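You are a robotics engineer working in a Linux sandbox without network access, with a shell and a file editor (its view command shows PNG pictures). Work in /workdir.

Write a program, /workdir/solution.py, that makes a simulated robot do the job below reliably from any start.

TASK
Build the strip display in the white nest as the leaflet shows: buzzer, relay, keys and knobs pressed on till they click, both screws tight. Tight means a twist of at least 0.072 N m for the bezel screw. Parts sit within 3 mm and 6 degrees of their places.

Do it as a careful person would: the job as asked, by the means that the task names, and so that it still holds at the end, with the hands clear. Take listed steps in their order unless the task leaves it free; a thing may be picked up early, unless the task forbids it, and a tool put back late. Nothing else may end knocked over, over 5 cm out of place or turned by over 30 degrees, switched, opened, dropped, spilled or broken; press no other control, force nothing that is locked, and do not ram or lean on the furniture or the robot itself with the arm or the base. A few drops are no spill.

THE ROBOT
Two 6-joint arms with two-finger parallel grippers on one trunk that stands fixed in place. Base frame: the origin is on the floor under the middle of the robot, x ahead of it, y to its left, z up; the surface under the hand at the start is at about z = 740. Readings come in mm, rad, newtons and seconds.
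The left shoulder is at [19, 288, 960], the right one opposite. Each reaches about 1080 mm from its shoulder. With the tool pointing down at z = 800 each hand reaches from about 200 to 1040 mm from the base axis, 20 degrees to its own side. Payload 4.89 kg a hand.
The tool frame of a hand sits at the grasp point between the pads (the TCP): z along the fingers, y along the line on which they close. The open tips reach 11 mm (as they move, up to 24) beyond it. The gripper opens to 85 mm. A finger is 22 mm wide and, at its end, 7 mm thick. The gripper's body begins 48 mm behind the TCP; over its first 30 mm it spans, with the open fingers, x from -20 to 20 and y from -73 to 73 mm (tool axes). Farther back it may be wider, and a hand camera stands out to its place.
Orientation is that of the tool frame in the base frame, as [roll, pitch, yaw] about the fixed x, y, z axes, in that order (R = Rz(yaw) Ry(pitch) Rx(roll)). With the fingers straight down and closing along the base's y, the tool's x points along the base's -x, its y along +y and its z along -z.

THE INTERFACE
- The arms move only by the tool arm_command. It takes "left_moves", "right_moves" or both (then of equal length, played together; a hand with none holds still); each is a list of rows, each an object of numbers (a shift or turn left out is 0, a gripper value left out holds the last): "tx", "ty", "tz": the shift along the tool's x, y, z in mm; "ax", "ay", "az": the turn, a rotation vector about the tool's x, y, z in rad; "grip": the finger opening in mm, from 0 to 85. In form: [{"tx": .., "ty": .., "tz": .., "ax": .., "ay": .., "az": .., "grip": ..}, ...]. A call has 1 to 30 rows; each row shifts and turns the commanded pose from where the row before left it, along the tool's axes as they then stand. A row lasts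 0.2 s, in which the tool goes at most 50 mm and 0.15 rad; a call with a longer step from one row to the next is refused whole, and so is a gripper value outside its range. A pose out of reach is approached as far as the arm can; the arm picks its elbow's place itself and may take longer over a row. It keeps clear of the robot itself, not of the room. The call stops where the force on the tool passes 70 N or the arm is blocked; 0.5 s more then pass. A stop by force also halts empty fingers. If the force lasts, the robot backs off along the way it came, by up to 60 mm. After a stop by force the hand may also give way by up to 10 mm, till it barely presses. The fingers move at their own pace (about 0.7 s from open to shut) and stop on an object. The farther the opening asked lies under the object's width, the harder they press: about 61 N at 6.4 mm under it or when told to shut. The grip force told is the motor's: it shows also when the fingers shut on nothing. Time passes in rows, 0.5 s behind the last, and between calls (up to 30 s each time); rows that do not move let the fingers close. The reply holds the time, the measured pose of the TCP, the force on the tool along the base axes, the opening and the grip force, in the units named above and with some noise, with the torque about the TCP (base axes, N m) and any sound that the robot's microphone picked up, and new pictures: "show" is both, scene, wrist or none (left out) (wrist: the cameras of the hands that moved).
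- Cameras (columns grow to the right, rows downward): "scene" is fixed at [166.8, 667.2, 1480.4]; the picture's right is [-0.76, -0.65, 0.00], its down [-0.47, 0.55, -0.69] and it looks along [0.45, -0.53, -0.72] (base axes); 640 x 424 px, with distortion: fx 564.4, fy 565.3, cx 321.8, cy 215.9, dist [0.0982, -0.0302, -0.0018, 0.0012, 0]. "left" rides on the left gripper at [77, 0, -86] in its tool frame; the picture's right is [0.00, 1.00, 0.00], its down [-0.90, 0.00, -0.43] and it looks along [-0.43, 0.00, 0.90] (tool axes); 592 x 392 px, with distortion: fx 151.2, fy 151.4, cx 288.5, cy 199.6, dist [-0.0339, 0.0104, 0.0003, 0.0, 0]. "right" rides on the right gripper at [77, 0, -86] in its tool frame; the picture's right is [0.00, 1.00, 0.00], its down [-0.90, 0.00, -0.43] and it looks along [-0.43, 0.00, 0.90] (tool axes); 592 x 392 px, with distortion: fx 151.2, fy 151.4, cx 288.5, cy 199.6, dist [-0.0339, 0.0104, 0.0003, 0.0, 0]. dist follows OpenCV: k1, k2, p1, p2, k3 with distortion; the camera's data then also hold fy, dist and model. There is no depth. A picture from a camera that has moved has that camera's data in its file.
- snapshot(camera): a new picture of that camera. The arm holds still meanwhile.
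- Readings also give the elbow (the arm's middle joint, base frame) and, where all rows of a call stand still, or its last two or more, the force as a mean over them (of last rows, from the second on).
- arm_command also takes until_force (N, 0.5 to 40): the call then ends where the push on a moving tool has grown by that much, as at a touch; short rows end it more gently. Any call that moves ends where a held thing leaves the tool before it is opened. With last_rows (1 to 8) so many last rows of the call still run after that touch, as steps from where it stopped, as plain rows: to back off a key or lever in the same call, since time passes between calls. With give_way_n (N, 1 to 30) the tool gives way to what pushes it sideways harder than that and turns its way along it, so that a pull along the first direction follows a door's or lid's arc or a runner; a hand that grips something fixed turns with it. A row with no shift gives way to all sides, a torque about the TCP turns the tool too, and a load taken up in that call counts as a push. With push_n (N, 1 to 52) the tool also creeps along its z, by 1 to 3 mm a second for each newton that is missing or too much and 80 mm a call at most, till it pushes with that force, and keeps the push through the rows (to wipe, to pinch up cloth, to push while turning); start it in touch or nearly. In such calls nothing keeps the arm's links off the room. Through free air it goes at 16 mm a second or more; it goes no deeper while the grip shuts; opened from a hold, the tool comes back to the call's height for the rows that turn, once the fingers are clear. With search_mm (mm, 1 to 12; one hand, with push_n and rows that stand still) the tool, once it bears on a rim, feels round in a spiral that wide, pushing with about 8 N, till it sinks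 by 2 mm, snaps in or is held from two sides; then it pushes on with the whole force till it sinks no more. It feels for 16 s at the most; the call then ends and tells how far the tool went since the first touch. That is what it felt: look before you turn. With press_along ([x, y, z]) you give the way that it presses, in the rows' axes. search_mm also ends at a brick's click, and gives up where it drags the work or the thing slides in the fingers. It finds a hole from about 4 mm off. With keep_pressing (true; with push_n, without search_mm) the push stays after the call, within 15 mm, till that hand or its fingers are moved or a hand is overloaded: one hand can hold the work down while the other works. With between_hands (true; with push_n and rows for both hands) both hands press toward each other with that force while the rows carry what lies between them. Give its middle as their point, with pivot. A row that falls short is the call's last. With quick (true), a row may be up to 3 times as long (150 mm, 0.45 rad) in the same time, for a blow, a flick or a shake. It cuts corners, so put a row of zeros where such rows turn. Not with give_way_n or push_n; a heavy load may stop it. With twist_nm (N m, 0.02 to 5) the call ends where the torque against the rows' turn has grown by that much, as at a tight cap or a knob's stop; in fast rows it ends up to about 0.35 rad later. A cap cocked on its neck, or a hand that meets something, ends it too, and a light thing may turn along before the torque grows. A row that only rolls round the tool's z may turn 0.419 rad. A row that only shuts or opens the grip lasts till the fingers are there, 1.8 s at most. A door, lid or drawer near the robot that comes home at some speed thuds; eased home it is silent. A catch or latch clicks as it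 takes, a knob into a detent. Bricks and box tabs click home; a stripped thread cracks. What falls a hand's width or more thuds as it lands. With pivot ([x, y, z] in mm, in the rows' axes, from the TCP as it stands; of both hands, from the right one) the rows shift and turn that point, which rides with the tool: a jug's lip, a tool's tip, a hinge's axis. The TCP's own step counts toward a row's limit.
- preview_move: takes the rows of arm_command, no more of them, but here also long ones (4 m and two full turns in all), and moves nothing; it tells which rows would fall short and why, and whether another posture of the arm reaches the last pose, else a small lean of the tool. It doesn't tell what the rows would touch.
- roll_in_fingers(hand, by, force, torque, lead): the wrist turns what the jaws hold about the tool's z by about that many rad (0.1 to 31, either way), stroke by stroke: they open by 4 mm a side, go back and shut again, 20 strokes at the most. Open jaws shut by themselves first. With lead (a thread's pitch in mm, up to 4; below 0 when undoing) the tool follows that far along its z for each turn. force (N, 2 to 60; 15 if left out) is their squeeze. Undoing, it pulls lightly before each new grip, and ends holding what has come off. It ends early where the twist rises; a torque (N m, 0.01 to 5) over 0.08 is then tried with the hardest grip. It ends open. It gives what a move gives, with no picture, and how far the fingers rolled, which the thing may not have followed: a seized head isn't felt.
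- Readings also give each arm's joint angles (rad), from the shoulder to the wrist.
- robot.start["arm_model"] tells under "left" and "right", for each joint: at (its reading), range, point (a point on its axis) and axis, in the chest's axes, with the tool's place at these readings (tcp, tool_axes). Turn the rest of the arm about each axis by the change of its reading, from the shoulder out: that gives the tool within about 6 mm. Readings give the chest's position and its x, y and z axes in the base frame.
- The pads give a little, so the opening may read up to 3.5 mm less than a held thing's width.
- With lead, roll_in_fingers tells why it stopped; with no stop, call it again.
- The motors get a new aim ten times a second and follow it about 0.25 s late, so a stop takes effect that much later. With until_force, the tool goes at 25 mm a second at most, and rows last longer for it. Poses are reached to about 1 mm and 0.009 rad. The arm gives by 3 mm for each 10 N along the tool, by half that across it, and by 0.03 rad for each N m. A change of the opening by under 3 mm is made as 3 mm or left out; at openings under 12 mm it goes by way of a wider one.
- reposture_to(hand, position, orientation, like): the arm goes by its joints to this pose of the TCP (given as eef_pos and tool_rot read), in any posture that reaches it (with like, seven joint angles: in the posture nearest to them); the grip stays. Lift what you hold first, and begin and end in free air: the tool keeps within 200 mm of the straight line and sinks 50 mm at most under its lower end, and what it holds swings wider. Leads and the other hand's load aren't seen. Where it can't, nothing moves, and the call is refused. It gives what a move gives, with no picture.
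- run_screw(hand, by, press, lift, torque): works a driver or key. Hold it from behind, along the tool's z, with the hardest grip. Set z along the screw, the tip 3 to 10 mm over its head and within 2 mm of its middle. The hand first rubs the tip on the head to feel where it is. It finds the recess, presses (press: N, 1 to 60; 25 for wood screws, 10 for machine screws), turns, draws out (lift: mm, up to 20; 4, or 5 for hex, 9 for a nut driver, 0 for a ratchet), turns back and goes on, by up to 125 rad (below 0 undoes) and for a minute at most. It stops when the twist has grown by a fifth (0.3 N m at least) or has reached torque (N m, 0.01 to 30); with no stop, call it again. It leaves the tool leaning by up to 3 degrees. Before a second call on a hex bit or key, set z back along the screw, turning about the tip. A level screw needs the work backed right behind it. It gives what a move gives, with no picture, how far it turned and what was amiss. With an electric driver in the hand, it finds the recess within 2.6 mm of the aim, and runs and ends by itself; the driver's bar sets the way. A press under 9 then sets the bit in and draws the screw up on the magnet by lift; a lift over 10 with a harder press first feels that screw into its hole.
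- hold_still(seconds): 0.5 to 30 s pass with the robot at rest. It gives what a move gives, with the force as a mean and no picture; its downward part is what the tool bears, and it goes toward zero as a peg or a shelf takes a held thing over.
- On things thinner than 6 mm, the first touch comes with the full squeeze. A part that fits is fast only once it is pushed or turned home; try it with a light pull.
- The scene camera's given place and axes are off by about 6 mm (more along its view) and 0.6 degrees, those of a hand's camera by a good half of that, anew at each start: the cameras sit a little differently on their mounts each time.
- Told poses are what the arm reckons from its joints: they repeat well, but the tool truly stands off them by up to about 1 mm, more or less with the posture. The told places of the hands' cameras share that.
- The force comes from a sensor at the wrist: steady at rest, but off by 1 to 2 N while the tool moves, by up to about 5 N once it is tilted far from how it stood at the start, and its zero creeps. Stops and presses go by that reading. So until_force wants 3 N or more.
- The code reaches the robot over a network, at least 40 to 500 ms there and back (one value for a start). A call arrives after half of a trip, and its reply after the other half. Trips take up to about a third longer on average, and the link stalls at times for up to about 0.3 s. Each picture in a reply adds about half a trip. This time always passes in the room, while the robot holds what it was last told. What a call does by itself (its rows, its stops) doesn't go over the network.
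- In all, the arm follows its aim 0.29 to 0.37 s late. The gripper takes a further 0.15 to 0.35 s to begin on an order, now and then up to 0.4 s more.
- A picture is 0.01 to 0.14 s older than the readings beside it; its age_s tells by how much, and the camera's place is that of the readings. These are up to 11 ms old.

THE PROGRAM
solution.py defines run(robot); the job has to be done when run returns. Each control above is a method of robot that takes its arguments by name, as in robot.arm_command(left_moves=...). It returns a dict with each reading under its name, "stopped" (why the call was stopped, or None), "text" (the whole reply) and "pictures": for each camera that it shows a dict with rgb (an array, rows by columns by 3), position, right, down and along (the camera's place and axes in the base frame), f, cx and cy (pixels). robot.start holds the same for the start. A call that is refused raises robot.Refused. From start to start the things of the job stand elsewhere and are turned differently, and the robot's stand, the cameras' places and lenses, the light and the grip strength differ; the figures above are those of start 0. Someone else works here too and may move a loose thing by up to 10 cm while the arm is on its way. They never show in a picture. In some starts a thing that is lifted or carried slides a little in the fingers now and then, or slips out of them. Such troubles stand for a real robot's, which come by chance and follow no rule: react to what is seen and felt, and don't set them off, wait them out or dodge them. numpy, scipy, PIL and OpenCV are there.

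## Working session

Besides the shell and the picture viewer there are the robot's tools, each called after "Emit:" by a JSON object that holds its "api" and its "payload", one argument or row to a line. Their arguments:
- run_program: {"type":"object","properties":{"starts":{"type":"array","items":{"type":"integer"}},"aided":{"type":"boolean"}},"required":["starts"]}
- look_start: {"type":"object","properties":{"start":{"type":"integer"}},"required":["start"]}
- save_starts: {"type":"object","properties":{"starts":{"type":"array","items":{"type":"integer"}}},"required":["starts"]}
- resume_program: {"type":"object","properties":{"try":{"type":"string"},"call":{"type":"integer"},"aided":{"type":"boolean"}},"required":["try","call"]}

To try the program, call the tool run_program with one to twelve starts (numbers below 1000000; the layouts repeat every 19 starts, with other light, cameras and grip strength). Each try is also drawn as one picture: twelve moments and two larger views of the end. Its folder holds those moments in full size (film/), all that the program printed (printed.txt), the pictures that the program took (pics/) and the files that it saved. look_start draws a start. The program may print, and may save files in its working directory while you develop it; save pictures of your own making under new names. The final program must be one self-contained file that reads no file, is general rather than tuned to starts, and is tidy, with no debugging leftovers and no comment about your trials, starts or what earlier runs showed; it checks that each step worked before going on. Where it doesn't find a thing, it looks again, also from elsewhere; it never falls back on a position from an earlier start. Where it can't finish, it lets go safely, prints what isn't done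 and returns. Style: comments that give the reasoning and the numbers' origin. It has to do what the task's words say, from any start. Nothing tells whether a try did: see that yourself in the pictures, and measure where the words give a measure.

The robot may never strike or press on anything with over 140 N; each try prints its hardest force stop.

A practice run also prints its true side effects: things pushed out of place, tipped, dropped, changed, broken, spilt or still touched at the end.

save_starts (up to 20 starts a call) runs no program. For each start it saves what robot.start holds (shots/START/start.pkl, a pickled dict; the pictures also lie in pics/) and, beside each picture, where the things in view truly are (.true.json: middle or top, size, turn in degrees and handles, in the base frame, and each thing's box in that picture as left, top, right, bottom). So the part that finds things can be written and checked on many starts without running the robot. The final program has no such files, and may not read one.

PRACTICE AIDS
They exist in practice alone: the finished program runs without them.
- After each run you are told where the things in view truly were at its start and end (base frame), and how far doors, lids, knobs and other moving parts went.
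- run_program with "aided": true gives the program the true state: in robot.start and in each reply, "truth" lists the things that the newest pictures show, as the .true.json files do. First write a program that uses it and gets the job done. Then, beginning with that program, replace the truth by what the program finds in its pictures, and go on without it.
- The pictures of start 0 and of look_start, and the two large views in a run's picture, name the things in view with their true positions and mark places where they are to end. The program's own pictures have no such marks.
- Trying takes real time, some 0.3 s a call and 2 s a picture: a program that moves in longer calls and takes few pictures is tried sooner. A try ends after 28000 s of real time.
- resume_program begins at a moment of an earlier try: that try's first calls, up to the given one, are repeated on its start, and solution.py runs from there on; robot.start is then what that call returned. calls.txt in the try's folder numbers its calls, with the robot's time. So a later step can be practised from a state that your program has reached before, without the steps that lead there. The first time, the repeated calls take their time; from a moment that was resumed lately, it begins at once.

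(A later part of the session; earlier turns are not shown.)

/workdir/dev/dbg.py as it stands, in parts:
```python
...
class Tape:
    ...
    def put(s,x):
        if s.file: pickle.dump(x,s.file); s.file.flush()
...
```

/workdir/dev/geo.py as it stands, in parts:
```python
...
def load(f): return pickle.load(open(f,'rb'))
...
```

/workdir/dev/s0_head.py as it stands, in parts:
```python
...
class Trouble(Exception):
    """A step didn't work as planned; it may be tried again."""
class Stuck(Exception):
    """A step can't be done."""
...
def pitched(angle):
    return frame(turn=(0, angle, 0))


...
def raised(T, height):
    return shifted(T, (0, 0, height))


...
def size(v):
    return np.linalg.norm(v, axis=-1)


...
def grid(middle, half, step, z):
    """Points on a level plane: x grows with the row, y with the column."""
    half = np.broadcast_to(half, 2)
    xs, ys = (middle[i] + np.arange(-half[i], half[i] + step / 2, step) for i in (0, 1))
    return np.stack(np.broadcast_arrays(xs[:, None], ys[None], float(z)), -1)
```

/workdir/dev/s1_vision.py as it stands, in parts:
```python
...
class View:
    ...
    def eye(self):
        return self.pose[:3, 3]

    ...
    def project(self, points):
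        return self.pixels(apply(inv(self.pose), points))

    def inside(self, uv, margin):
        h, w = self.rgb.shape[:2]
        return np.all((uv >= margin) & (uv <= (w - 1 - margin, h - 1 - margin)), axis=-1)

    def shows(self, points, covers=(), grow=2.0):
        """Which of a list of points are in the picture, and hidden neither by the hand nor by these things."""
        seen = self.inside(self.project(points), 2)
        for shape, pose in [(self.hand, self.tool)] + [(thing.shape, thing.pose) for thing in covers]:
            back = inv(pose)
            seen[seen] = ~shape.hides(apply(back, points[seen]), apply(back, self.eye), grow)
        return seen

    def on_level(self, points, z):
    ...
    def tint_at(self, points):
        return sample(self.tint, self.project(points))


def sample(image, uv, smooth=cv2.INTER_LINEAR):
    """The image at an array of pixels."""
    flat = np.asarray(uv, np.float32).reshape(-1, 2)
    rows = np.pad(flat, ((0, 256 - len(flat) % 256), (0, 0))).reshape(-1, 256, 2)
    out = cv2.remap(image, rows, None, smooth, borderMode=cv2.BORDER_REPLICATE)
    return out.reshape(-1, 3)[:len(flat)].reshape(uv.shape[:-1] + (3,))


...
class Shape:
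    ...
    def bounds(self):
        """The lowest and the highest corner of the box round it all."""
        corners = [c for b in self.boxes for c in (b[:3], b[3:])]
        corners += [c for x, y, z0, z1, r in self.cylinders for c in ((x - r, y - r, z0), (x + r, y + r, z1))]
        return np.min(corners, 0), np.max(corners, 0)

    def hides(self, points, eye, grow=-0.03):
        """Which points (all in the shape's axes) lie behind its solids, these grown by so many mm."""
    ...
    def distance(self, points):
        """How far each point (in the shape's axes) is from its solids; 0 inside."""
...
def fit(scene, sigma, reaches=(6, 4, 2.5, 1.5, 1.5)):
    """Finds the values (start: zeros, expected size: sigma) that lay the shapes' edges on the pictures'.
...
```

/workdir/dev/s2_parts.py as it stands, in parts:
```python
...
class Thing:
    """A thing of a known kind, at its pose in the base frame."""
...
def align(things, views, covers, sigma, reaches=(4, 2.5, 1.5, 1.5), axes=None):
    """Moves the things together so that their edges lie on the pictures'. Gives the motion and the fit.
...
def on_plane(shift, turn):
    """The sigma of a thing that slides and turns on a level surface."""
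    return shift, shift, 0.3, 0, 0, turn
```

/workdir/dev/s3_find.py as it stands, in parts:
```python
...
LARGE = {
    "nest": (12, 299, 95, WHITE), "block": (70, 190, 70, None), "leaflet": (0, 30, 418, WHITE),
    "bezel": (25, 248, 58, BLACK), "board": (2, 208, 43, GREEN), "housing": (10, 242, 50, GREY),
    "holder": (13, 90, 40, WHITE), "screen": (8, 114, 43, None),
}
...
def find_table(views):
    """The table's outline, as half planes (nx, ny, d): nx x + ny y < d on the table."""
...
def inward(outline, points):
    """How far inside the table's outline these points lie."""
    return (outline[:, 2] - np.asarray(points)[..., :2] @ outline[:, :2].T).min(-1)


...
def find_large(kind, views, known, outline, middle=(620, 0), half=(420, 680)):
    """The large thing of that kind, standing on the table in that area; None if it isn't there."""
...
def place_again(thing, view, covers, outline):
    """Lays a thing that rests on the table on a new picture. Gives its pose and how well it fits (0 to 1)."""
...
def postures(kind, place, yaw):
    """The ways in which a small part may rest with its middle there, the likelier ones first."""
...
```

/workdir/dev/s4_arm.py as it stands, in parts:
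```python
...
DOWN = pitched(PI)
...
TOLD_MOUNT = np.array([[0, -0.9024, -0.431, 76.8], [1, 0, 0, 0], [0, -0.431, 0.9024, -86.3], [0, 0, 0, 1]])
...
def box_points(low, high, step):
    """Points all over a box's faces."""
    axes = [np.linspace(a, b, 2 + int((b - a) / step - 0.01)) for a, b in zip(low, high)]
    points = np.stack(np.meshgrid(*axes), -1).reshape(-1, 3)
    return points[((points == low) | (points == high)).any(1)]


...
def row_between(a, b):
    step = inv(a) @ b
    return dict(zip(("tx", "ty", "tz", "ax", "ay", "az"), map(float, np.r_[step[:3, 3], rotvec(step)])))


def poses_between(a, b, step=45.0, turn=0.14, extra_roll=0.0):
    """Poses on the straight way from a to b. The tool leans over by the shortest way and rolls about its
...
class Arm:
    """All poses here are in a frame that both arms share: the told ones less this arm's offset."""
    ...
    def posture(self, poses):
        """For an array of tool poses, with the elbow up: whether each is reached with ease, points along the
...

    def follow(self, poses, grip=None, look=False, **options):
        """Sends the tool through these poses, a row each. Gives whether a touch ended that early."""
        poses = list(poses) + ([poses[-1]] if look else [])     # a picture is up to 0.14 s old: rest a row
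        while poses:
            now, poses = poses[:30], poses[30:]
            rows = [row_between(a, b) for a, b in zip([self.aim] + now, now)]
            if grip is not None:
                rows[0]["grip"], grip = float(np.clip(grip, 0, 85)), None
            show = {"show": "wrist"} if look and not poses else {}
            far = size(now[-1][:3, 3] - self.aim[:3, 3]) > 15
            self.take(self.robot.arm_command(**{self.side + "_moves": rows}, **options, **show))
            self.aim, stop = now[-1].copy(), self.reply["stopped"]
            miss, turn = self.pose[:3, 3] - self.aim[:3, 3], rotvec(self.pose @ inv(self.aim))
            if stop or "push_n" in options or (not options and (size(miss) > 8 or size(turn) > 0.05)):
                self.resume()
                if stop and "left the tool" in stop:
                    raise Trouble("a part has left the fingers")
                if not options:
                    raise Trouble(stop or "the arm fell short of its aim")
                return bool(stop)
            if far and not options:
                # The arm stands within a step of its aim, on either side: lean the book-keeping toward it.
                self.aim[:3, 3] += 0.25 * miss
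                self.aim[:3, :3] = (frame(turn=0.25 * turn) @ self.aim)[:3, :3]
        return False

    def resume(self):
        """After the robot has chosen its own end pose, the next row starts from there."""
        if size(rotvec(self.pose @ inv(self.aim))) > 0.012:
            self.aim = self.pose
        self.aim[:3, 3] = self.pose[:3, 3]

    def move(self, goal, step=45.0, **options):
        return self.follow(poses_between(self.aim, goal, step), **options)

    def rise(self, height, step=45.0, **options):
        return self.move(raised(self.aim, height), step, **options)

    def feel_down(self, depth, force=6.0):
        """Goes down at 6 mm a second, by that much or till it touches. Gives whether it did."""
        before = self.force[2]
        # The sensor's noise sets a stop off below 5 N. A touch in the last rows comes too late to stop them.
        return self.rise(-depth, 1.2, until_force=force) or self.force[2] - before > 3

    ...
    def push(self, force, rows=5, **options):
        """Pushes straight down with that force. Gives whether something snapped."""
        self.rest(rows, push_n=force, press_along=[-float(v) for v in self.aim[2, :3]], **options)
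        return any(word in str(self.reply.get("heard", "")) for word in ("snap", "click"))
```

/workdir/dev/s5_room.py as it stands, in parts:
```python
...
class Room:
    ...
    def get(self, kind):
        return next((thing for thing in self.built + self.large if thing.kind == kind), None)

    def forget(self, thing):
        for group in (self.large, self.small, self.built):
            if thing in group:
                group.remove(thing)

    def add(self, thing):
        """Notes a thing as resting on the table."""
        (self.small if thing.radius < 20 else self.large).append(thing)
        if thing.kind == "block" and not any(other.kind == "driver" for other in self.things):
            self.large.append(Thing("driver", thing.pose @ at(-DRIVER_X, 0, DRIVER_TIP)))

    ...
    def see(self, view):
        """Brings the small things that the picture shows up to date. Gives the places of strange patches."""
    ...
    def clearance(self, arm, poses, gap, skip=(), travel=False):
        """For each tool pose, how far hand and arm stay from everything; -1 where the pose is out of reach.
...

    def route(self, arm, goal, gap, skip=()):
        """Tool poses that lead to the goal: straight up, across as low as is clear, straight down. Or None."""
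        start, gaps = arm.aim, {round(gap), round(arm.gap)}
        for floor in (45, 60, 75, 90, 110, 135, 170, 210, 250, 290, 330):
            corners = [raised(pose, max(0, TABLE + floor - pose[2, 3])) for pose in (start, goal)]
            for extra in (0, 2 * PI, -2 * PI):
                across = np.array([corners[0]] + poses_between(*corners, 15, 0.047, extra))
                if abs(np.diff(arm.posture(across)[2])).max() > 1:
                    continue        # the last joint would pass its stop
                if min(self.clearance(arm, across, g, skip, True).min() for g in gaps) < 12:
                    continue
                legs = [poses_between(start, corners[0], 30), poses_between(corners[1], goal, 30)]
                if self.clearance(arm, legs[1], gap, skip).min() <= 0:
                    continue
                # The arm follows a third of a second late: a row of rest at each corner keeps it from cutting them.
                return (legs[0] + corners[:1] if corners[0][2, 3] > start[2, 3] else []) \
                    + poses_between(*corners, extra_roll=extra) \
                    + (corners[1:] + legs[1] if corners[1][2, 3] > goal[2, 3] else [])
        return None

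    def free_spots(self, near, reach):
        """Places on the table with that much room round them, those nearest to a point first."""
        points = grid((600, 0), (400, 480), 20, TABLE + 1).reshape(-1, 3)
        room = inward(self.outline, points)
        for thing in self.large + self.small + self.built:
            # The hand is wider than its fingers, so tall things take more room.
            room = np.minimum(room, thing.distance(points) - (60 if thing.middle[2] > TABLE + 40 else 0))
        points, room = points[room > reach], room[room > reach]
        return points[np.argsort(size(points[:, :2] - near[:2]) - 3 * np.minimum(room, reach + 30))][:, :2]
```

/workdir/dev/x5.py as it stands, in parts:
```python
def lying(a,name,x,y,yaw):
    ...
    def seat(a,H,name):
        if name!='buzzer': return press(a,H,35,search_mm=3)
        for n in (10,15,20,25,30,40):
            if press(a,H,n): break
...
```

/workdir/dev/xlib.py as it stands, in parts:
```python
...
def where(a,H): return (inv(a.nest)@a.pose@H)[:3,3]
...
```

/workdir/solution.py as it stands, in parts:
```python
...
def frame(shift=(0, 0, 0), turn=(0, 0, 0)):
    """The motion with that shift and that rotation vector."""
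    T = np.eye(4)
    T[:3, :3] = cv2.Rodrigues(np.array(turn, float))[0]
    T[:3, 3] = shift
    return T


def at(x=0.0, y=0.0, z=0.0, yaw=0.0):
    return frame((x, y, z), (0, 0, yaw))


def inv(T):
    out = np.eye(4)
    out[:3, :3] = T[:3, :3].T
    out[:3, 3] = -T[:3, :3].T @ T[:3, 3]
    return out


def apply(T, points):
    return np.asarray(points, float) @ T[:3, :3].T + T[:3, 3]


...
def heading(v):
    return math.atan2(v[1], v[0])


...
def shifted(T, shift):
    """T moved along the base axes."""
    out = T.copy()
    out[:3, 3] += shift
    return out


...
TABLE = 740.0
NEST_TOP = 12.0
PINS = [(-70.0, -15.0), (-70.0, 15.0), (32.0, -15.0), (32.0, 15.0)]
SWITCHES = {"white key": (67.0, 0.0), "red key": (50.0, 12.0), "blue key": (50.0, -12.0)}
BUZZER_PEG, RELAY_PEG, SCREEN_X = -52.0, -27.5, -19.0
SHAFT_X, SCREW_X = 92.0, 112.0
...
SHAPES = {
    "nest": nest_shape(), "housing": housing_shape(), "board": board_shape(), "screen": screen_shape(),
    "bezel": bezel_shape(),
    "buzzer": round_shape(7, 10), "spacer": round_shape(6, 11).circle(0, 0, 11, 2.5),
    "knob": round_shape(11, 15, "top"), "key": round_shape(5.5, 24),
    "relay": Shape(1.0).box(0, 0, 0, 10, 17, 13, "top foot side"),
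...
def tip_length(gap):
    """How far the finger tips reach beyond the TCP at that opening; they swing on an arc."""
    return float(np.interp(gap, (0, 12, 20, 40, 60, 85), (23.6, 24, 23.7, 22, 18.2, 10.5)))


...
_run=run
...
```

```bash
cd /workdir && python3 - <<'E'
s=open('dev/s1_vision.py').read()
s=s.replace('''        seen = self.inside(self.project(points), 2)
        for shape, pose in [(self.hand, self.tool)] + [(thing.shape, thing.pose) for thing in covers]:
            back = inv(pose)
            seen[seen] = ~shape.hides(apply(back, points[seen]), apply(back, self.eye), grow)
        return seen
''','''        seen, back = self.inside(self.project(points), 2), inv(self.tool)
        seen[seen] = ~self.hand.hides(apply(back, points[seen]), apply(back, self.eye), grow)
        seen[seen] = in_sight(points[seen], self.eye, covers, grow)
        return seen
''')
s=s.replace('''def sample(image, uv''','''def in_sight(points, eye, things, grow=2.0):
    """Which of a list of points none of these things hides from the eye."""
    seen = np.ones(len(points), bool)
    for thing in things:
        back = inv(thing.pose)
        seen[seen] = ~thing.shape.hides(apply(back, points[seen]), apply(back, eye), grow)
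    return seen


def sample(image, uv''')
open('dev/s1_vision.py','w').write(s)

s=open('dev/s4_arm.py').read()
s=s.replace('''    def follow(self, poses, grip=None, look=False, **options):
        """Sends the tool through these poses, a row each. Gives whether a touch ended that early."""
        poses = list(poses) + ([poses[-1]] if look else [])     # a picture is up to 0.14 s old: rest a row
        while poses:
            now, poses = poses[:30], poses[30:]
            rows = [row_between(a, b) for a, b in zip([self.aim] + now, now)]
            if grip is not None:
                rows[0]["grip"], grip = float(np.clip(grip, 0, 85)), None
''','''    def follow(self, poses, grip=None, grip_row=0, look=False, **options):
        """Sends the tool through these poses, a row each. Gives whether a touch ended that early."""
        poses = list(poses) + ([poses[-1]] if look else [])     # a picture is up to 0.14 s old: rest a row
        while poses:
            now, poses = poses[:30], poses[30:]
            rows = [row_between(a, b) for a, b in zip([self.aim] + now, now)]
            if grip is not None and 0 <= grip_row < len(rows):
                rows[grip_row]["grip"] = float(np.clip(grip, 0, 85))
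            grip_row -= len(rows)
''')
open('dev/s4_arm.py','w').write(s)

s=open('dev/s5_room.py').read()
a=s.index('    def route('); b=s.index('    def free_spots')
s=s[:a]+'''    def route(self, arm, goal, gap, skip=()):
        """The tool poses of a way to the goal, in three legs: up, across as low as is clear, down. Or None."""
        start, gaps = arm.aim, {round(gap), round(arm.gap)}
        for floor in (45, 60, 75, 90, 110, 135, 170, 210, 250, 290, 330):
            first, last = (raised(pose, max(0, TABLE + floor - pose[2, 3])) for pose in (start, goal))
            for extra in (0, 2 * PI, -2 * PI):
                across = np.array([first] + poses_between(first, last, 15, 0.047, extra))
                if (abs(np.diff(arm.posture(across)[2])).max() > 1      # the last joint would pass its stop
                        or any(self.clearance(arm, across, g, skip, True).min() < 12 for g in gaps)):
                    continue
                # The arm follows a third of a second late: a row of rest at a corner keeps it from cutting that.
                up = poses_between(start, first, 30) + [first] if first[2, 3] > start[2, 3] + 1 else []
                down = [last] + poses_between(last, goal, 30) if last[2, 3] > goal[2, 3] else []
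                if not down or self.clearance(arm, down, gap, skip).min() > 0:
                    return up, poses_between(first, last, extra_roll=extra), down
        return None

'''+s[b:]
open('dev/s5_room.py','w').write(s)
E
cat > dev/s6_hands.py <<'E'
# ----------------------------------------------------------------------------------------------
# Grips
# ----------------------------------------------------------------------------------------------

# A part that stands on its foot: its width between the pads, how high the finger tips stay above its foot, and
# where along its x it may be gripped. The board is gripped by its metal can.
STANDING = {
    "housing": (50.5, 5, (0, -30, 30)), "board": (16.2, 3.5, (2.9,)), "screen": (43, 2, (0, -25, 25)),
    "bezel": (58, 10, (0, -50, 50)), "driver": (41, 173, (0,)), "buzzer": (14, 2, (0, -5, 5)),
    "relay": (13, 2, (0, -4, 4)), "spacer": (12, 4, (0, -5, 5)), "knob": (22.6, 3, (0, -5, 5)),
    **{key: (11, 13, (0, -4, 4)) for key in SWITCHES},
}

# A lying part is set upright by a quarter turn of the hand, from this lean one way to the rest of it the other
# way, where the camera still clears the table.
TILT = math.radians(55)


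@dataclass
class Grip:
    hold: np.ndarray        # the tool's pose in the part's axes
    width: float
    gap: float              # the opening before and after
    cost: float = 0.0


def pinch(width, low, lean=0.0, shift=0.0):
    """The tool's pose over a spot, closing along y and leaning toward x, with the middle of its tips shifted along
    x and their lowest corner that high. The pads are 21.4 mm wide."""
    return at(shift, 0, low + 10.7 * abs(math.sin(lean))) @ pitched(lean) @ DOWN @ at(z=-tip_length(width) - 0.2)


def turns_of(kind):
    """The turns about its z that leave a standing part the same."""
    steps = {"housing": 1, "board": 1, "bezel": 1, "screen": 2, "relay": 2, "driver": 4}.get(kind, 24)
    return [at(yaw=2 * PI * k / steps) for k in range(steps)]


def plain_grips(thing, leans=(0,)):
    """Grips from above on a thing as it rests, the better ones first."""
    if thing.upright:
        (width, low, shifts), rest = STANDING[thing.kind], np.eye(4)
        yaws = (0, PI) if len(turns_of(thing.kind)) == 1 else (0,)
    else:
        width, low, shifts, rest, yaws = 2 * thing.shape.bounds[1][1], 1.2, (0, -6, 6), LYING[thing.kind], (0, PI)
    grips = [Grip(inv(rest) @ at(shift, yaw=yaw) @ pinch(width, low, lean), width, width + spare,
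                  0.7 * (shift != shifts[0]) + 4 * abs(lean) + 2 * (spare < 10))
             for shift in shifts for yaw in yaws for lean in leans for spare in (10, 5)]
    return sorted(grips, key=lambda grip: grip.cost)


def tilted_grip(kind):
    """The grip on a lying part that leaves its foot free to be put on something. A screw is held by its head."""
    width, length = 2 * SHAPES[kind].bounds[1][1], SHAPES[kind].bounds[1][2]
    shift = -7.1 if kind == "screw" else 0.3 * length - 8.3
    return Grip(inv(LYING[kind]) @ pinch(width, 1, TILT, shift), width, width + 11)


@dataclass
class Plan:
    arm: Arm
    grip: Grip
    start: np.ndarray       # the part's pose, turned so that the grip applies
    goal: np.ndarray
    cost: float


# ----------------------------------------------------------------------------------------------
# Looking, picking up and setting down
# ----------------------------------------------------------------------------------------------

class Hands:
    """The two arms at work in the room. One works at a time, while the other waits at its home."""

    def __init__(self, robot):
        self.robot = robot
        self.arms = [Arm(robot, "left"), Arm(robot, "right")]
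        self.arm = self.arms[0]
        self.room = Room(self.arms)

    def by_preference(self):
        return sorted(self.arms, key=lambda arm: arm is not self.arm)

    def go(self, arm, goal, gap=None, look=False, skip=()):
        """Takes the tool to the goal by a clear way, and the fingers to that opening on the way."""
        if arm is not self.arm:
            self.go(self.arm, self.arm.home)
            self.arm = arm
        legs = self.room.route(arm, goal, arm.gap if gap is None else gap, skip)
        if legs is None:
            # Round the robot's own trunk or a tall thing, the way leads over the middle of the arm's side.
            via = at(560, arm.home[1, 3] / 2, 1045) @ DOWN
            if size((arm.aim - via)[:3, 3]) < 5:
                raise Trouble("no clear way")
            first = self.room.route(arm, via, arm.gap, skip)
            if first is None:
                raise Trouble("no clear way")
            arm.follow(sum(first, []))
            return self.go(arm, goal, gap, look, skip)
        up, across, down = legs
        if gap is None or abs(gap - arm.gap) < 2:
            gap = None
        else:
            across += across[-1:] * (6 - len(across))       # the fingers take up to 1.4 s
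        return arm.follow(up + across + down, gap, len(up), look)

    def look_at(self, point, height=140.0, arms=None, yaws=None, back=(17, 70), leans=(0,)):
        """A picture of a point, from a camera that stands at least that high over the table, and so far back."""
        for arm in arms or self.by_preference():
            gap, now = arm.gap if arm.load else 85, arm.posture(arm.aim[None])[2]
            turns = heading(-arm.aim[:3, 0]) + np.arange(0, 2 * PI, PI / 6) if yaws is None else yaws
            for lift in (0, 25, 55, 100, 160, 230):
                for far, lean in ((far, lean) for far in back for lean in leans):
                    eyes = [at(*point[:2], TABLE + height + lift, yaw) @ at(-far * (1 + lift / height)) for yaw in turns]
                    tools = np.array([eye @ pitched(lean) @ DOWN @ at(*-arm.mount[:3, 3]) for eye in eyes])
                    room = self.room.clearance(arm, tools, gap, travel=True)
                    covers = [thing for thing in self.room.large if thing.distance(point[None])[0] > 0]
                    for k in np.argsort(abs(arm.posture(tools)[2] - now)):
                        if room[k] > 10 and in_sight(point[None], eyes[k][:3, 3], covers)[0]:
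                            self.go(arm, tools[k], gap, look=True)
                            return arm.view
        raise Trouble("a place can't be looked at")

    def notice(self, view):
        """Takes in what a picture shows. A large patch that nothing explains means that a large thing has moved."""
        places = self.room.see(view)
        for thing in [thing for thing in self.room.large if thing.kind in LARGE]:
            if any(thing.distance(np.r_[place, TABLE][None])[0] < 110 for place in places):
                if place_again(thing, view, self.room.things, self.room.outline)[1] < 0.45:
                    self.search(thing.kind, thing.middle)

    def nearest(self, kind, point):
        things = [thing for thing in self.room.small + self.room.large if thing.kind == kind]
        return min(things, key=lambda thing: size(thing.middle - point), default=None)

    def search(self, kind, last):
        """Looks over the table, from where a thing of that kind was last outward, until one shows."""
        places = grid((560, 0), (200, 460), 200, TABLE).reshape(-1, 3) + (0, 60, 0)
        places = [np.r_[last[:2], TABLE]] + sorted((place for place in places if inward(self.room.outline, place) > -20),
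                                                   key=lambda place: size(place - last))
        for height in (380,) if kind in LARGE else (240, 180):
            views = []
            for place in places:
                try:
                    views.append(self.look_at(place, height, back=(50, 120)))
                except Trouble:
                    continue
                if kind in LARGE:
                    thing = self.room.find_large(kind, views, middle=place, half=240)
                else:
                    self.notice(views[-1])
                    thing = self.nearest(kind, last)
                if thing:
                    return thing
        return None

    def find(self, kind, near, arms=None):
        """A thing of that kind on the table, placed by a picture from close above it."""
        for _ in range(10):
            thing = self.nearest(kind, near) or self.search(kind, near)
            if thing is None:
                break
            near = thing.middle
            view = self.look_at(near, max(140, 2 * (near[2] - TABLE) + 125), arms)
            if kind in LARGE:
                pose, quality = place_again(thing, view, self.room.things, self.room.outline)
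                log("  find", kind, (pose - thing.pose)[:2, 3], round(quality, 2))
                if quality < 0.55:
                    self.room.find_large(kind, [view], middle=near, half=130)
                    continue
                thing.pose = pose
                self.notice(view)
                return thing
            self.notice(view)
            thing = self.nearest(kind, near)
            if thing and size(thing.middle - near) < 45 and self.place_small(thing, view):
                return thing
        raise Stuck(f"no {kind} is found on the table")

    def place_small(self, thing, view):
        """Finds how a small part rests. What fits in no way is noted as a mere lump."""
        best, best_quality = None, 0.0
        covers = [other for other in self.room.things if other is not thing]
        for pose in postures(thing.kind, thing.middle, heading(thing.pose[:3, 0 if thing.upright else 2])):
            pose, quality = place_again(Thing(thing.kind, pose), view, covers, self.room.outline)
            if quality > best_quality + 0.05:
                best, best_quality = pose, quality
            if best_quality > 0.8:
                break
        log("  find", thing.kind, None if best is None else (best[:3, 3], best[:3, 2]), round(best_quality, 2))
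        if best_quality > 0.4:
            thing.pose = best
            return True
        self.room.forget(thing)
        self.room.add(Thing("lump", at(*thing.middle[:2], TABLE), 2 * thing.seen_from))
        return False

    def costs(self, arm, grip, poses, thing):
        """What speaks against that grip on a part at each of these poses: the less room, the more."""
        tools = np.array(poses) @ grip.hold
        above = np.array([raised(tool, 45) for tool in tools])
        room = np.min([self.room.clearance(arm, tool, gap, [thing])
                       for tool, gap in ((tools, grip.gap), (tools, grip.width), (above, grip.gap))], 0)
        return np.where(room > 0.8, 10 / np.clip(room, 0.8, 10), np.inf), arm.posture(tools)[2]

    def choose(self, thing, grips, goals, then=None):
        """The best way to take a thing to one of the goals, where the grip `then` has to suit it too. Or None."""
        starts = [thing.pose @ turn for turn in (turns_of(thing.kind) if thing.upright else [np.eye(4)])]
        best = None
        for arm in self.by_preference():
            now = arm.posture(arm.aim[None])[2]
            later = self.costs(arm, then, goals, thing)[0] - 1 if then else np.zeros(len(goals))
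            for grip in grips:
                fixed = grip.cost + 1.5 * (arm is not self.arm)
                if best and fixed + 2 >= best.cost - 0.5:
                    break
                first, first_roll = self.costs(arm, grip, starts, thing)
                if np.isinf(first).all():
                    continue
                last, last_roll = self.costs(arm, grip, goals, thing)
                # Earlier goals are liked a little better, and so are short turns of the wrist.
                cost = (fixed + (first + 0.12 * abs(first_roll - now))[:, None] + last + later
                        + np.linspace(0, 0.2, len(goals)) + 0.12 * abs(first_roll[:, None] - last_roll))
                i, j = np.unravel_index(cost.argmin(), cost.shape)
                if cost[i, j] < (best.cost if best else np.inf):
                    best = Plan(arm, grip, starts[i], goals[j], cost[i, j])
        log("  plan", thing.kind, best and (best.arm.side, round(best.grip.cost, 1), round(best.cost, 1)))
        return best

    def take(self, thing, plan):
        """Picks a thing up as planned, after a second look from just above it: it may have been moved."""
        arm, grip = plan.arm, plan.grip
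        thing.pose = plan.start
        tool = thing.pose @ grip.hold
        self.go(arm, raised(tool, 60 if thing.kind == "driver" else 20), grip.gap, look=True, skip=[thing])
        pose, quality = place_again(thing, arm.view, self.room.things, self.room.outline)
        if thing.kind == "screw":
            pose = thing.pose if size((pose - thing.pose)[:3, 3]) < 3 else pose     # the view from above is the truer
        moved = size((pose @ grip.hold - tool)[:3, 3] if thing.radius > 20 else (pose - thing.pose)[:3, 3])
        log("  take", thing.kind, (pose - thing.pose)[:2, 3], round(quality, 2))
        if moved > 3 or quality < 0.3:
            raise Trouble(f"the {thing.kind} isn't where it was")
        if thing.upright and len(turns_of(thing.kind)) > 4:
            pose[:3, :3] = thing.pose[:3, :3]       # a round part tells no turn
        thing.pose, tool = pose, pose @ grip.hold
        arm.move(raised(tool, 18), 8)
        tilted = tool[2, 2] > -0.7
        touched = arm.move(raised(tool, 3 * tilted), 2.5, until_force=6)
        if tilted and not touched:
            # A leaning hand's height is known to a millimetre only, and that would become the part's error
            # sideways: the table itself is the measure.
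            touched = arm.feel_down(6.5, 5)
            log("  table", arm.pose[2, 3] - tool[2, 3] + 1, touched, arm.force)
            if abs(arm.pose[2, 3] - tool[2, 3] + 1) < 2:
                thing.pose, touched = raised(thing.pose, arm.pose[2, 3] - tool[2, 3] + 1), False
                arm.move(thing.pose @ grip.hold)
        if touched and arm.pose[2, 3] > tool[2, 3] + 1.5:
            raise Trouble(f"the fingers met something beside the {thing.kind}")
        # 6.4 mm under the width gives the full grip; the housing's thin walls get two thirds of it.
        arm.rest(grip=grip.width - (4.5 if thing.kind == "housing" else 7))
        log("  gap", arm.gap, grip.width, arm.force)
        if not -3.5 < arm.gap - grip.width < 2.5:
            arm.rest(grip=grip.gap)
            raise Trouble(f"the fingers didn't shut on the {thing.kind}")
        hold = inv(arm.pose) @ thing.pose
        hold[1, 3] -= apply(hold, grip.hold[:3, 3])[1]      # the pads draw the part to their middle
        self.room.forget(thing)
        arm.load, arm.hold = thing, hold
        arm.rise(80 if thing.kind == "driver" else 16, 8)

    def release(self, arm, gap):
        """Opens the fingers. Gives what they held."""
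        thing, arm.load = arm.load, None
        arm.rest(grip=gap)
        return thing

    def set_down(self, arm, goal, gap):
        """Sets the load down on the table at that pose."""
        self.go(arm, raised(goal @ inv(arm.hold), 10))
        arm.feel_down(14)
        log("  down", arm.load.kind, arm.load.pose[:3, 3] - goal[:3, 3], arm.force)
        if arm.load.pose[2, 3] > goal[2, 3] + 5:
            self.room.add(Thing("lump", at(*goal[:2, 3], TABLE), np.inf))
            raise Trouble("something lies in the way")
        thing = self.release(arm, gap)
        thing.pose, thing.seen_from = goal, np.inf
        self.room.add(thing)
        return thing

    def table_goals(self, thing, upright):
        """Poses at free places on the table for a thing, standing or lying."""
        near = (thing.middle + self.room.get("nest").middle) / 2
        spots = self.room.free_spots(near, 25 + 0.3 * thing.radius)
        spots = np.vstack([spots[:4], spots[4:100:12]])
        goals = [at(*spot, TABLE, yaw) @ (np.eye(4) if upright else LYING[thing.kind])
                 for spot in spots for yaw in np.arange(0, 2 * PI, PI / 4)]
        foot = box_points(*thing.shape.bounds, 12)
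        others = [other for other in self.room.things if other is not thing]
        return [goal for goal in goals if thing.radius < 20 or (
            inward(self.room.outline, apply(goal, foot)).min() > 5
            and all(other.distance(apply(goal, foot)).min() > 10 for other in others))]

    def move_aside(self, thing):
        """Takes a thing that can't be gripped as it should to a place where it can."""
        goals = self.table_goals(thing, thing.upright)
        then = plain_grips(thing)[0] if thing.upright else tilted_grip(thing.kind)
        plan = self.choose(thing, plain_grips(thing, (0, -0.4, 0.4, 0.8)), goals, then) if goals else None
        if plan is None:
            raise Stuck(f"the {thing.kind} can't be gripped where it is")
        self.take(thing, plan)
        return self.set_down(plan.arm, plan.goal, plan.grip.gap)

    def bore_shade(self, thing):
        """How much darker than its rim the middle of a lying part's foot is: a bore shows dark. None if not seen."""
        radius, yaw = thing.shape.bounds[1][1], heading(thing.pose[:3, 2])
        try:
            view = self.look_at(apply(thing.pose, (0, 0, -3)), 72, yaws=[yaw], back=(58,), leans=(-0.5, 0))
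        except Trouble:
            return None
        thing.pose = place_again(thing, view, self.room.things, self.room.outline)[0]
        ring = np.array([(math.cos(a), math.sin(a), 0) for a in np.arange(0, 2 * PI, PI / 6)])
        middle, rim = (view.tint_at(apply(thing.pose, ring * r))[:, 0].mean() for r in (0.8, 0.72 * radius))
        log("  bore", round(rim - middle, 2), view.eye[2] - TABLE)
        return rim - middle

    def stand_up(self, thing):
        """Sets a lying part on its foot, or first moves it to where that can be done. Gives the part."""
        if thing.kind != "spacer":      # a spacer is the same at both ends
            flip = inv(LYING[thing.kind]) @ at(yaw=PI) @ LYING[thing.kind]
            shades = []
            for _ in range(2):
                thing.pose = thing.pose @ flip
                shades.append(self.bore_shade(thing))
            if shades == [None, None]:
                return self.move_aside(thing)
            other, this = (0.25 if shade is None else shade for shade in shades)
            if other > this:
                thing.pose = thing.pose @ flip
        plan = self.choose(thing, [tilted_grip(thing.kind)], self.table_goals(thing, True))
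        if plan is None or inward(self.room.outline, thing.middle) < 20:
            return self.move_aside(thing)
        self.take(thing, plan)
        return self.set_down(plan.arm, plan.goal, plan.grip.gap)

    def fetch(self, kind, goals):
        """Picks up a part of that kind so that it can go to one of the goals. Gives the plan."""
        near, arms = goals[0][:3, 3], None
        for _ in range(8):
            thing = self.find(kind, near, arms)
            near, arms = thing.middle, None
            if not thing.upright and kind != "screw":
                near = self.stand_up(thing).middle
                continue
            plan = self.choose(thing, plain_grips(thing) if thing.upright else [tilted_grip(kind)], goals)
            if plan is None or (kind == "screw" and inward(self.room.outline, thing.middle) < 20):
                near = self.move_aside(thing).middle
            elif plan.arm is not self.arm:
                arms = [plan.arm, self.arm]       # each arm places a thing best by its own camera
            else:
                self.take(thing, plan)
                return plan
        raise Trouble(f"the {kind} didn't come to lie as it should")


E
cat > dev/s7_job.py <<'E'
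# ----------------------------------------------------------------------------------------------
# The job
# ----------------------------------------------------------------------------------------------

@dataclass
class Seat:
    kind: str
    base: str               # what it is placed by
    pose: np.ndarray        # in the base's axes
    entry: float            # off its line, it first meets something this far above its seat
    snaps: bool = False

    @property
    def name(self):
        return f"the {self.kind} at {self.pose[0, 3]:.0f}, {self.pose[1, 3]:.0f} mm from the strip's middle"


# The leaflet's steps. The white key comes last of the keys, or the fingers would find no room for the others.
# A screw is let go with its tip 3 mm into its boss, and slides on down to the thread.
BEFORE_DRIVING = [
    Seat("housing", "nest", at(z=NEST_TOP), 5), Seat("board", "housing", at(z=8.7), 19.5),
    Seat("buzzer", "board", at(BUZZER_PEG, 0, 2), 5.5, True), Seat("relay", "board", at(RELAY_PEG, 0, 2), 5, True),
    *(Seat(key, "board", at(x, y, 4.3), 6.5, True) for key, (x, y) in SWITCHES.items()),
    *(Seat("spacer", "housing", at(x, y, 10.7), 17.5) for x, y in PINS),
    Seat("screen", "housing", at(SCREEN_X, 0, 22), 6), Seat("bezel", "housing", at(z=8.2), 35),
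    *(Seat("screw", "bezel", at(x, 0, 18.8), 6) for x in (-SCREW_X, SCREW_X)),
]
AFTER_DRIVING = [Seat("knob", "bezel", at(x, 0, 26), 9, True) for x in (-SHAFT_X, SHAFT_X)]


class Job(Hands):
    def survey(self):
        """Finds the table and the things on it, and calibrates both hands."""
        views = []
        for arm in self.arms:       # the tallest thing, the leaflet, ends 265 mm above the table
            arm.move(at(*arm.aim[:2, 3], max(arm.aim[2, 3], 1045)) @ DOWN, grip=85)
            arm.move(arm.home)
        for arm in self.arms:
            side = np.sign(arm.home[1, 3])
            for x, y in ((700, 400), (700, 130), (430, 130), (430, 420)):
                arm.move(at(x, side * y, 1045) @ DOWN, look=True)
                views.append(arm.view)
        self.map_room(views)
        for arm in self.arms[::-1]:
            self.calibrate(arm, first=arm is self.arms[1])
        nest = self.room.built[0]
        self.map_room(views, nest)

    def map_room(self, views, nest=None):
        room = self.room
        room.outline, room.large, room.small, room.built = find_table(views), [], [], [nest] if nest else []
        for kind in LARGE:
            if not room.get(kind):
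                room.find_large(kind, views)
        for kind in LARGE:
            if not room.get(kind) and not self.search(kind, np.array([560, 0, TABLE])) and kind in ("nest", "block"):
                raise Stuck(f"the {kind} isn't found")
        if not nest:
            room.built = [room.get("nest")]
            room.large.remove(room.built[0])
        for view in views:
            room.see(view)
        log("room", [(t.kind, *t.middle[:2].round().tolist()) for t in room.things])

    def calibrate(self, arm, first):
        """Finds how the camera sits on the hand, from five pictures of the empty nest and a touch on it.

        The first arm places the nest; what the other sees differently becomes that arm's offset."""
        nest = self.room.built[0]
        yaw = heading(nest.pose[:3, 0])
        views = []
        for along, turn, height in ((-80, 1, 150), (80, 1, 150), (40, 0, 150), (0, 1, 215), (-40, 2, 150)):
            yaws = yaw + turn * PI / 2 + np.array([0, -0.3, 0.3])
            for share in (1, 0):
                try:
                    views.append(self.look_at(apply(nest.pose, (share * along, 0, 14)), height, [arm], yaws))
                    break
                except Trouble:
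                    continue
        self.go(arm, nest.pose @ at(z=NEST_TOP + 8 + tip_length(0), yaw=PI / 2) @ DOWN, gap=0)
        if not arm.feel_down(14, 5) or len(views) < 3:
            raise Stuck("the nest can't be felt and seen")
        low = arm.pose[2, 3] - tip_length(0) - NEST_TOP - TABLE

        def scene(values):
            mount, pose = TOLD_MOUNT @ frame(values[:3], values[3:6]), shifted(nest.pose, (*values[6:8], low))
            return [(view, nest.shape, inv(view.tool @ mount) @ pose @ at(yaw=values[8]), [(view.hand, inv(mount))])
                    for view in views]

        found = fit(scene, [4, 4, 4, 0.01, 0.01, 0.01, 10, 10, 0.05], (10, 7, 4, 2.5, 1.5, 1.5))
        log("calibration", arm.side, found.values[:3], 1000 * found.values[3:6], found.values[6:], low, found.share, len(views))
        if found.share < 0.6:
            raise Stuck("the nest's edges don't fit its pictures")
        arm.mount = TOLD_MOUNT @ frame(found.values[:3], found.values[3:6])
        if first:
            nest.pose = shifted(nest.pose, (*found.values[6:8], 0)) @ at(yaw=found.values[8])
        arm.offset = np.r_[(0, 0) if first else found.values[6:8], low]
        arm.aim = shifted(arm.aim, -arm.offset)
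        arm.rise(30)

    def sight_work(self, view):
        """Places the work anew by a picture: it has some play in the nest."""
        work = self.room.built[1:] or self.room.built
        motion, found = align([thing for thing in work if thing.kind in LARGE], [view], self.room.things,
                              on_plane(1.5, 0.01))
        log("  work", apply(motion, work[0].middle) - work[0].middle, round(found.share, 2), found.count)
        if found.share < 0.4:
            raise Trouble("the work doesn't show as it should")
        motion[2, 3] = 0
        for thing in work:
            thing.pose = motion @ thing.pose

    def sight_load(self, arm):
        """Places the load anew in the fingers. The pads fix it sideways; it may slide and swing between them."""
        thing = arm.load
        for wide in (1, 3):
            sigma = (1.5 * wide, 0.3, 1.5 * wide, 0.005, 0.03 * wide, 0.01)
            motion, found = align([thing], [arm.view], self.room.things, sigma, (4 * wide, 2.5 * wide, 2.5, 1.5, 1.5), arm.pose)
            log("  load", thing.kind, found.values[:3], 1000 * found.values[3:], round(found.share, 2), found.count)
            if thing.radius < 20:
                return
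            if found.share > 0.62:
                thing.pose = motion @ thing.pose
                arm.hold = inv(arm.pose) @ thing.pose
                return
        raise Trouble(f"the {thing.kind} has slid in the fingers")

    def lower_into(self, arm, seat, local):
        """Brings the load down onto its seat, at that pose in the base's axes. Feels for it where it sticks."""
        base, slack = self.room.get(seat.base), 3 if seat.snaps else 2

        def over(height):
            return raised(base.pose @ local @ inv(arm.hold), seat.entry + height)

        def stands_high():
            log("  at", (inv(base.pose @ local) @ arm.load.pose)[:3, 3], arm.force, arm.reply.get("heard"))
            return arm.load.pose[2, 3] - (base.pose @ local)[2, 3] > slack

        self.go(arm, over(9), look=True)
        for _ in range(3):
            self.sight_load(arm)
            self.sight_work(arm.view)
            arm.move(over(6), 5)
            arm.feel_down(seat.entry + 7.5, 8 if arm.load.radius > 20 else 6)
            snapped = False
            if stands_high() and arm.load.radius > 20:
                arm.push(10)
            if stands_high():
                snapped = arm.push(10, search_mm=3)
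            if snapped or not stands_high():
                return snapped
            arm.rise(over(9)[2, 3] - arm.aim[2, 3], 8)
            arm.move(over(9), 5, look=True)
        raise Trouble(f"the {seat.kind} doesn't go onto its seat")

    def press_home(self, arm, thing):
        """Presses on a part's top with the shut finger tips, which can't slip as a grip does."""
        top = thing.shape.bounds[1][2]
        grip = Grip(pinch(0, top + 1), 0, 0)
        poses = [thing.pose @ turn for turn in turns_of("knob")]
        cost, roll = self.costs(arm, grip, poses, thing)
        tool = poses[np.argmin(np.minimum(cost, 20) + 0.12 * abs(roll - arm.posture(arm.aim[None])[2]))] @ grip.hold
        self.go(arm, raised(tool, 8), gap=0, skip=[thing])
        arm.feel_down(11)
        snapped = arm.push(30) or arm.push(50, 8)
        high = arm.pose[2, 3] - tool[2, 3] + 1
        log("  pressed", snapped, high, arm.force)
        arm.rise(12, 6)
        return snapped or high < 0.6

    def inspect(self, arm, thing):
        """Checks by a picture that a part sits where it was put."""
        view = self.look_at(thing.middle, thing.middle[2] - TABLE + 135, [arm])
        if thing.radius < 20:
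            self.sight_work(view)
        motion, found = align([thing], [view], self.room.things, (1.5, 1.5, 0.5, 0.01, 0.01, 0.02))
        moved = apply(motion, thing.middle) - thing.middle
        log("  inspect", thing.kind, moved, 1000 * found.values[3:], round(found.share, 2), found.count)
        if thing.radius > 20:
            if found.share < 0.45 or size(moved) > 3:
                raise Trouble(f"the {thing.kind} doesn't sit as it should")
            thing.pose = shifted(thing.pose, (*moved[:2], 0)) @ at(yaw=found.values[5])
        self.notice(view)

    def install(self, seat):
        base = self.room.get(seat.base)
        plan = self.fetch(seat.kind, [base.pose @ seat.pose @ turn for turn in turns_of(seat.kind)])
        arm, local = plan.arm, inv(base.pose) @ plan.goal
        snapped = self.lower_into(arm, seat, local)
        if seat.snaps and not snapped:
            snapped = arm.push(22) or arm.push(34)
            log("  pushed", snapped, (inv(base.pose @ local) @ arm.load.pose)[:3, 3], arm.force)
        if seat.snaps or arm.force[2] > 3:
            arm.rise(0.5)
        thing = self.release(arm, plan.grip.gap)
        thing.pose = base.pose @ local @ at(z=-5 * (seat.kind == "screw"))
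        self.room.built.append(thing)
        self.inspect(arm, thing)
        if seat.snaps and not snapped and not self.press_home(arm, thing):
            raise Stuck(f"the {seat.kind} doesn't click")

    def take_driver(self, holes):
        """Picks up the electric driver with a hand that can take it to these holes. Gives the plan."""
        driver = self.room.get("driver")
        view = self.look_at(driver.middle + (0, 0, 110), 370, self.arms[::-1])
        driver.pose, quality = place_again(driver, view, self.room.things, self.room.outline)
        log("  driver", driver.pose[:3, 3], quality)
        if quality < 0.4:
            self.search("block", driver.middle)
            raise Trouble("the driver isn't where it was")
        grips = [Grip(plain_grips(driver)[0].hold, 41, 62)]
        plans = [self.choose(driver, grips, [hole @ turn for turn in turns_of("knob")]) for hole in holes]
        if not all(plans) or len({plan.arm for plan in plans}) > 1:
            raise Stuck("no hand can take the driver to the screws")
        self.take(driver, plans[0])
        return plans[0]

    def drive(self, arm, screw):
        """Drives a screw in till the driver's clutch clicks. Gives the twist."""
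        head = at(*screw.pose[:2, 3], screw.pose[2, 3] + 20 + 8)
        grip = Grip(inv(arm.hold), 41, 41)
        poses = [head @ turn for turn in turns_of("knob")]
        cost, roll = self.costs(arm, grip, poses, screw)
        pose = poses[np.argmin(np.minimum(cost, 20) + abs(roll - arm.posture(arm.aim[None])[2]) + abs(roll))]
        self.go(arm, raised(pose @ inv(arm.hold), 8), look=True)
        self.sight_load(arm)
        arm.move(pose @ inv(arm.hold), 4)
        arm.rest(3)
        force, moment = arm.force[2], arm.moment[2]
        arm.take(self.robot.run_screw(hand=arm.side, by=60, press=10, lift=4, torque=0.09))
        arm.resume()
        twist = arm.moment[2] - moment
        log("  screw", arm.reply["stopped"], arm.reply.get("heard"), twist, arm.force[2] - force, arm.load.pose[:3, 3] - head[:3, 3])
        for _ in range(3):
            arm.rest(3)
            log("   rest", arm.moment[2] - moment, arm.force[2] - force, arm.load.pose[2, 3] - head[2, 3])
            if abs(arm.moment[2] - moment) < 0.03:
                break
            arm.move(arm.aim @ at(yaw=-0.009))
        for _ in range(5):
            arm.rise(2)
            arm.rest(3)
            log("   lift", arm.moment[2] - moment, arm.force[2] - force, arm.load.pose[2, 3] - head[2, 3])
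        arm.rise(15, 5, look=True)
        return twist

    def tighten(self):
        screws = [thing for thing in self.room.built if thing.kind == "screw"]
        arm = self.arms[1]
        self.sight_work(self.look_at(self.room.get("bezel").middle, 190, self.arms[::-1]))
        plan = self.take_driver([raised(screw.pose, 28) for screw in screws])
        arm = plan.arm
        stood = arm.load.pose = raised(arm.load.pose, -80)
        for screw in screws:
            self.drive(arm, screw)
            screw.pose = raised(screw.pose, -5)
        self.go(arm, raised(stood @ inv(arm.hold), 75), look=True)
        self.sight_load(arm)
        arm.move(raised(stood @ inv(arm.hold), 70), 5)
        arm.move(raised(stood @ inv(arm.hold), 6), 3, until_force=8)
        arm.feel_down(9)
        log("  driver back", arm.load.pose[:3, 3] - stood[:3, 3])
        self.room.add(self.release(arm, plan.grip.gap))

    def let_go(self):
        """Empties the working hand: what it still holds goes down on a free place."""
        arm = self.arm
        if arm.load and arm.reply[arm.side + "_gripper_force"] < 3:
            lost, arm.load = arm.load, None
            lost.pose[2, 3], lost.seen_from = TABLE, np.inf
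            self.room.add(lost)
        arm.rise(20, 10)
        if arm.load:
            thing = arm.load
            grip = Grip(inv(arm.hold), arm.gap, arm.gap + 10)
            goals = self.table_goals(thing, thing.upright and thing.kind != "screw")
            self.set_down(arm, goals[np.argmin(self.costs(arm, grip, goals, thing)[0])], grip.gap)

    def attempt(self, step, *arguments):
        for _ in range(5):
            try:
                return step(*arguments)
            except Trouble as trouble:
                print(f"Again, since {trouble}.")
                self.let_go()
        raise Stuck("it went wrong five times")


def run(robot):
    job = Job(robot)
    steps = ([("the survey", job.survey)] + [(seat.name, job.install, seat) for seat in BEFORE_DRIVING]
             + [("tightening the screws", job.tighten)] + [(seat.name, job.install, seat) for seat in AFTER_DRIVING])
    try:
        while steps:
            log("STEP", steps[0][0], job.arm.reply["clock"])
            job.attempt(*steps[0][1:])
            steps.pop(0)
        print("The strip display is built.")
    except (Stuck, Trouble, robot.Refused) as why:
        print(f"Stopped, since {why}. Not done: {'; '.join(step[0] for step in steps)}.")
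        job.let_go()
    job.go(job.arm, job.arm.home, gap=85)
E
cat > mk2.sh <<'E'
#!/bin/bash
# usage: ./mk2.sh [extra dev files]  -> solution.py with logging and tape;  FINAL=1 ./mk2.sh -> clean file
cd /workdir/dev
if [ -n "$FINAL" ]; then cat s[0-9]_*.py | grep -vE '^\s*log\(' > ../solution.py; exit; fi
cat s[0-9]_*.py > ../solution.py; printf '\n\n' >> ../solution.py; cat dbg.py "$@" >> ../solution.py
if [ -n "$R" ]; then A="'${R%:*}',${R#*:}"; else A="None"; fi
printf '\nlog=say\n_run=run\ndef run(robot): _run(Tape(robot,%s))\n' "$A" >> ../solution.py
E
chmod +x mk2.sh; sed -i '/log("   cand"/d' dev/s3_find.py; ./mk2.sh; python3 -c "import ast;ast.parse(open('solution.py').read())"; wc -l solution.py
```

```text
1825 solution.py
```

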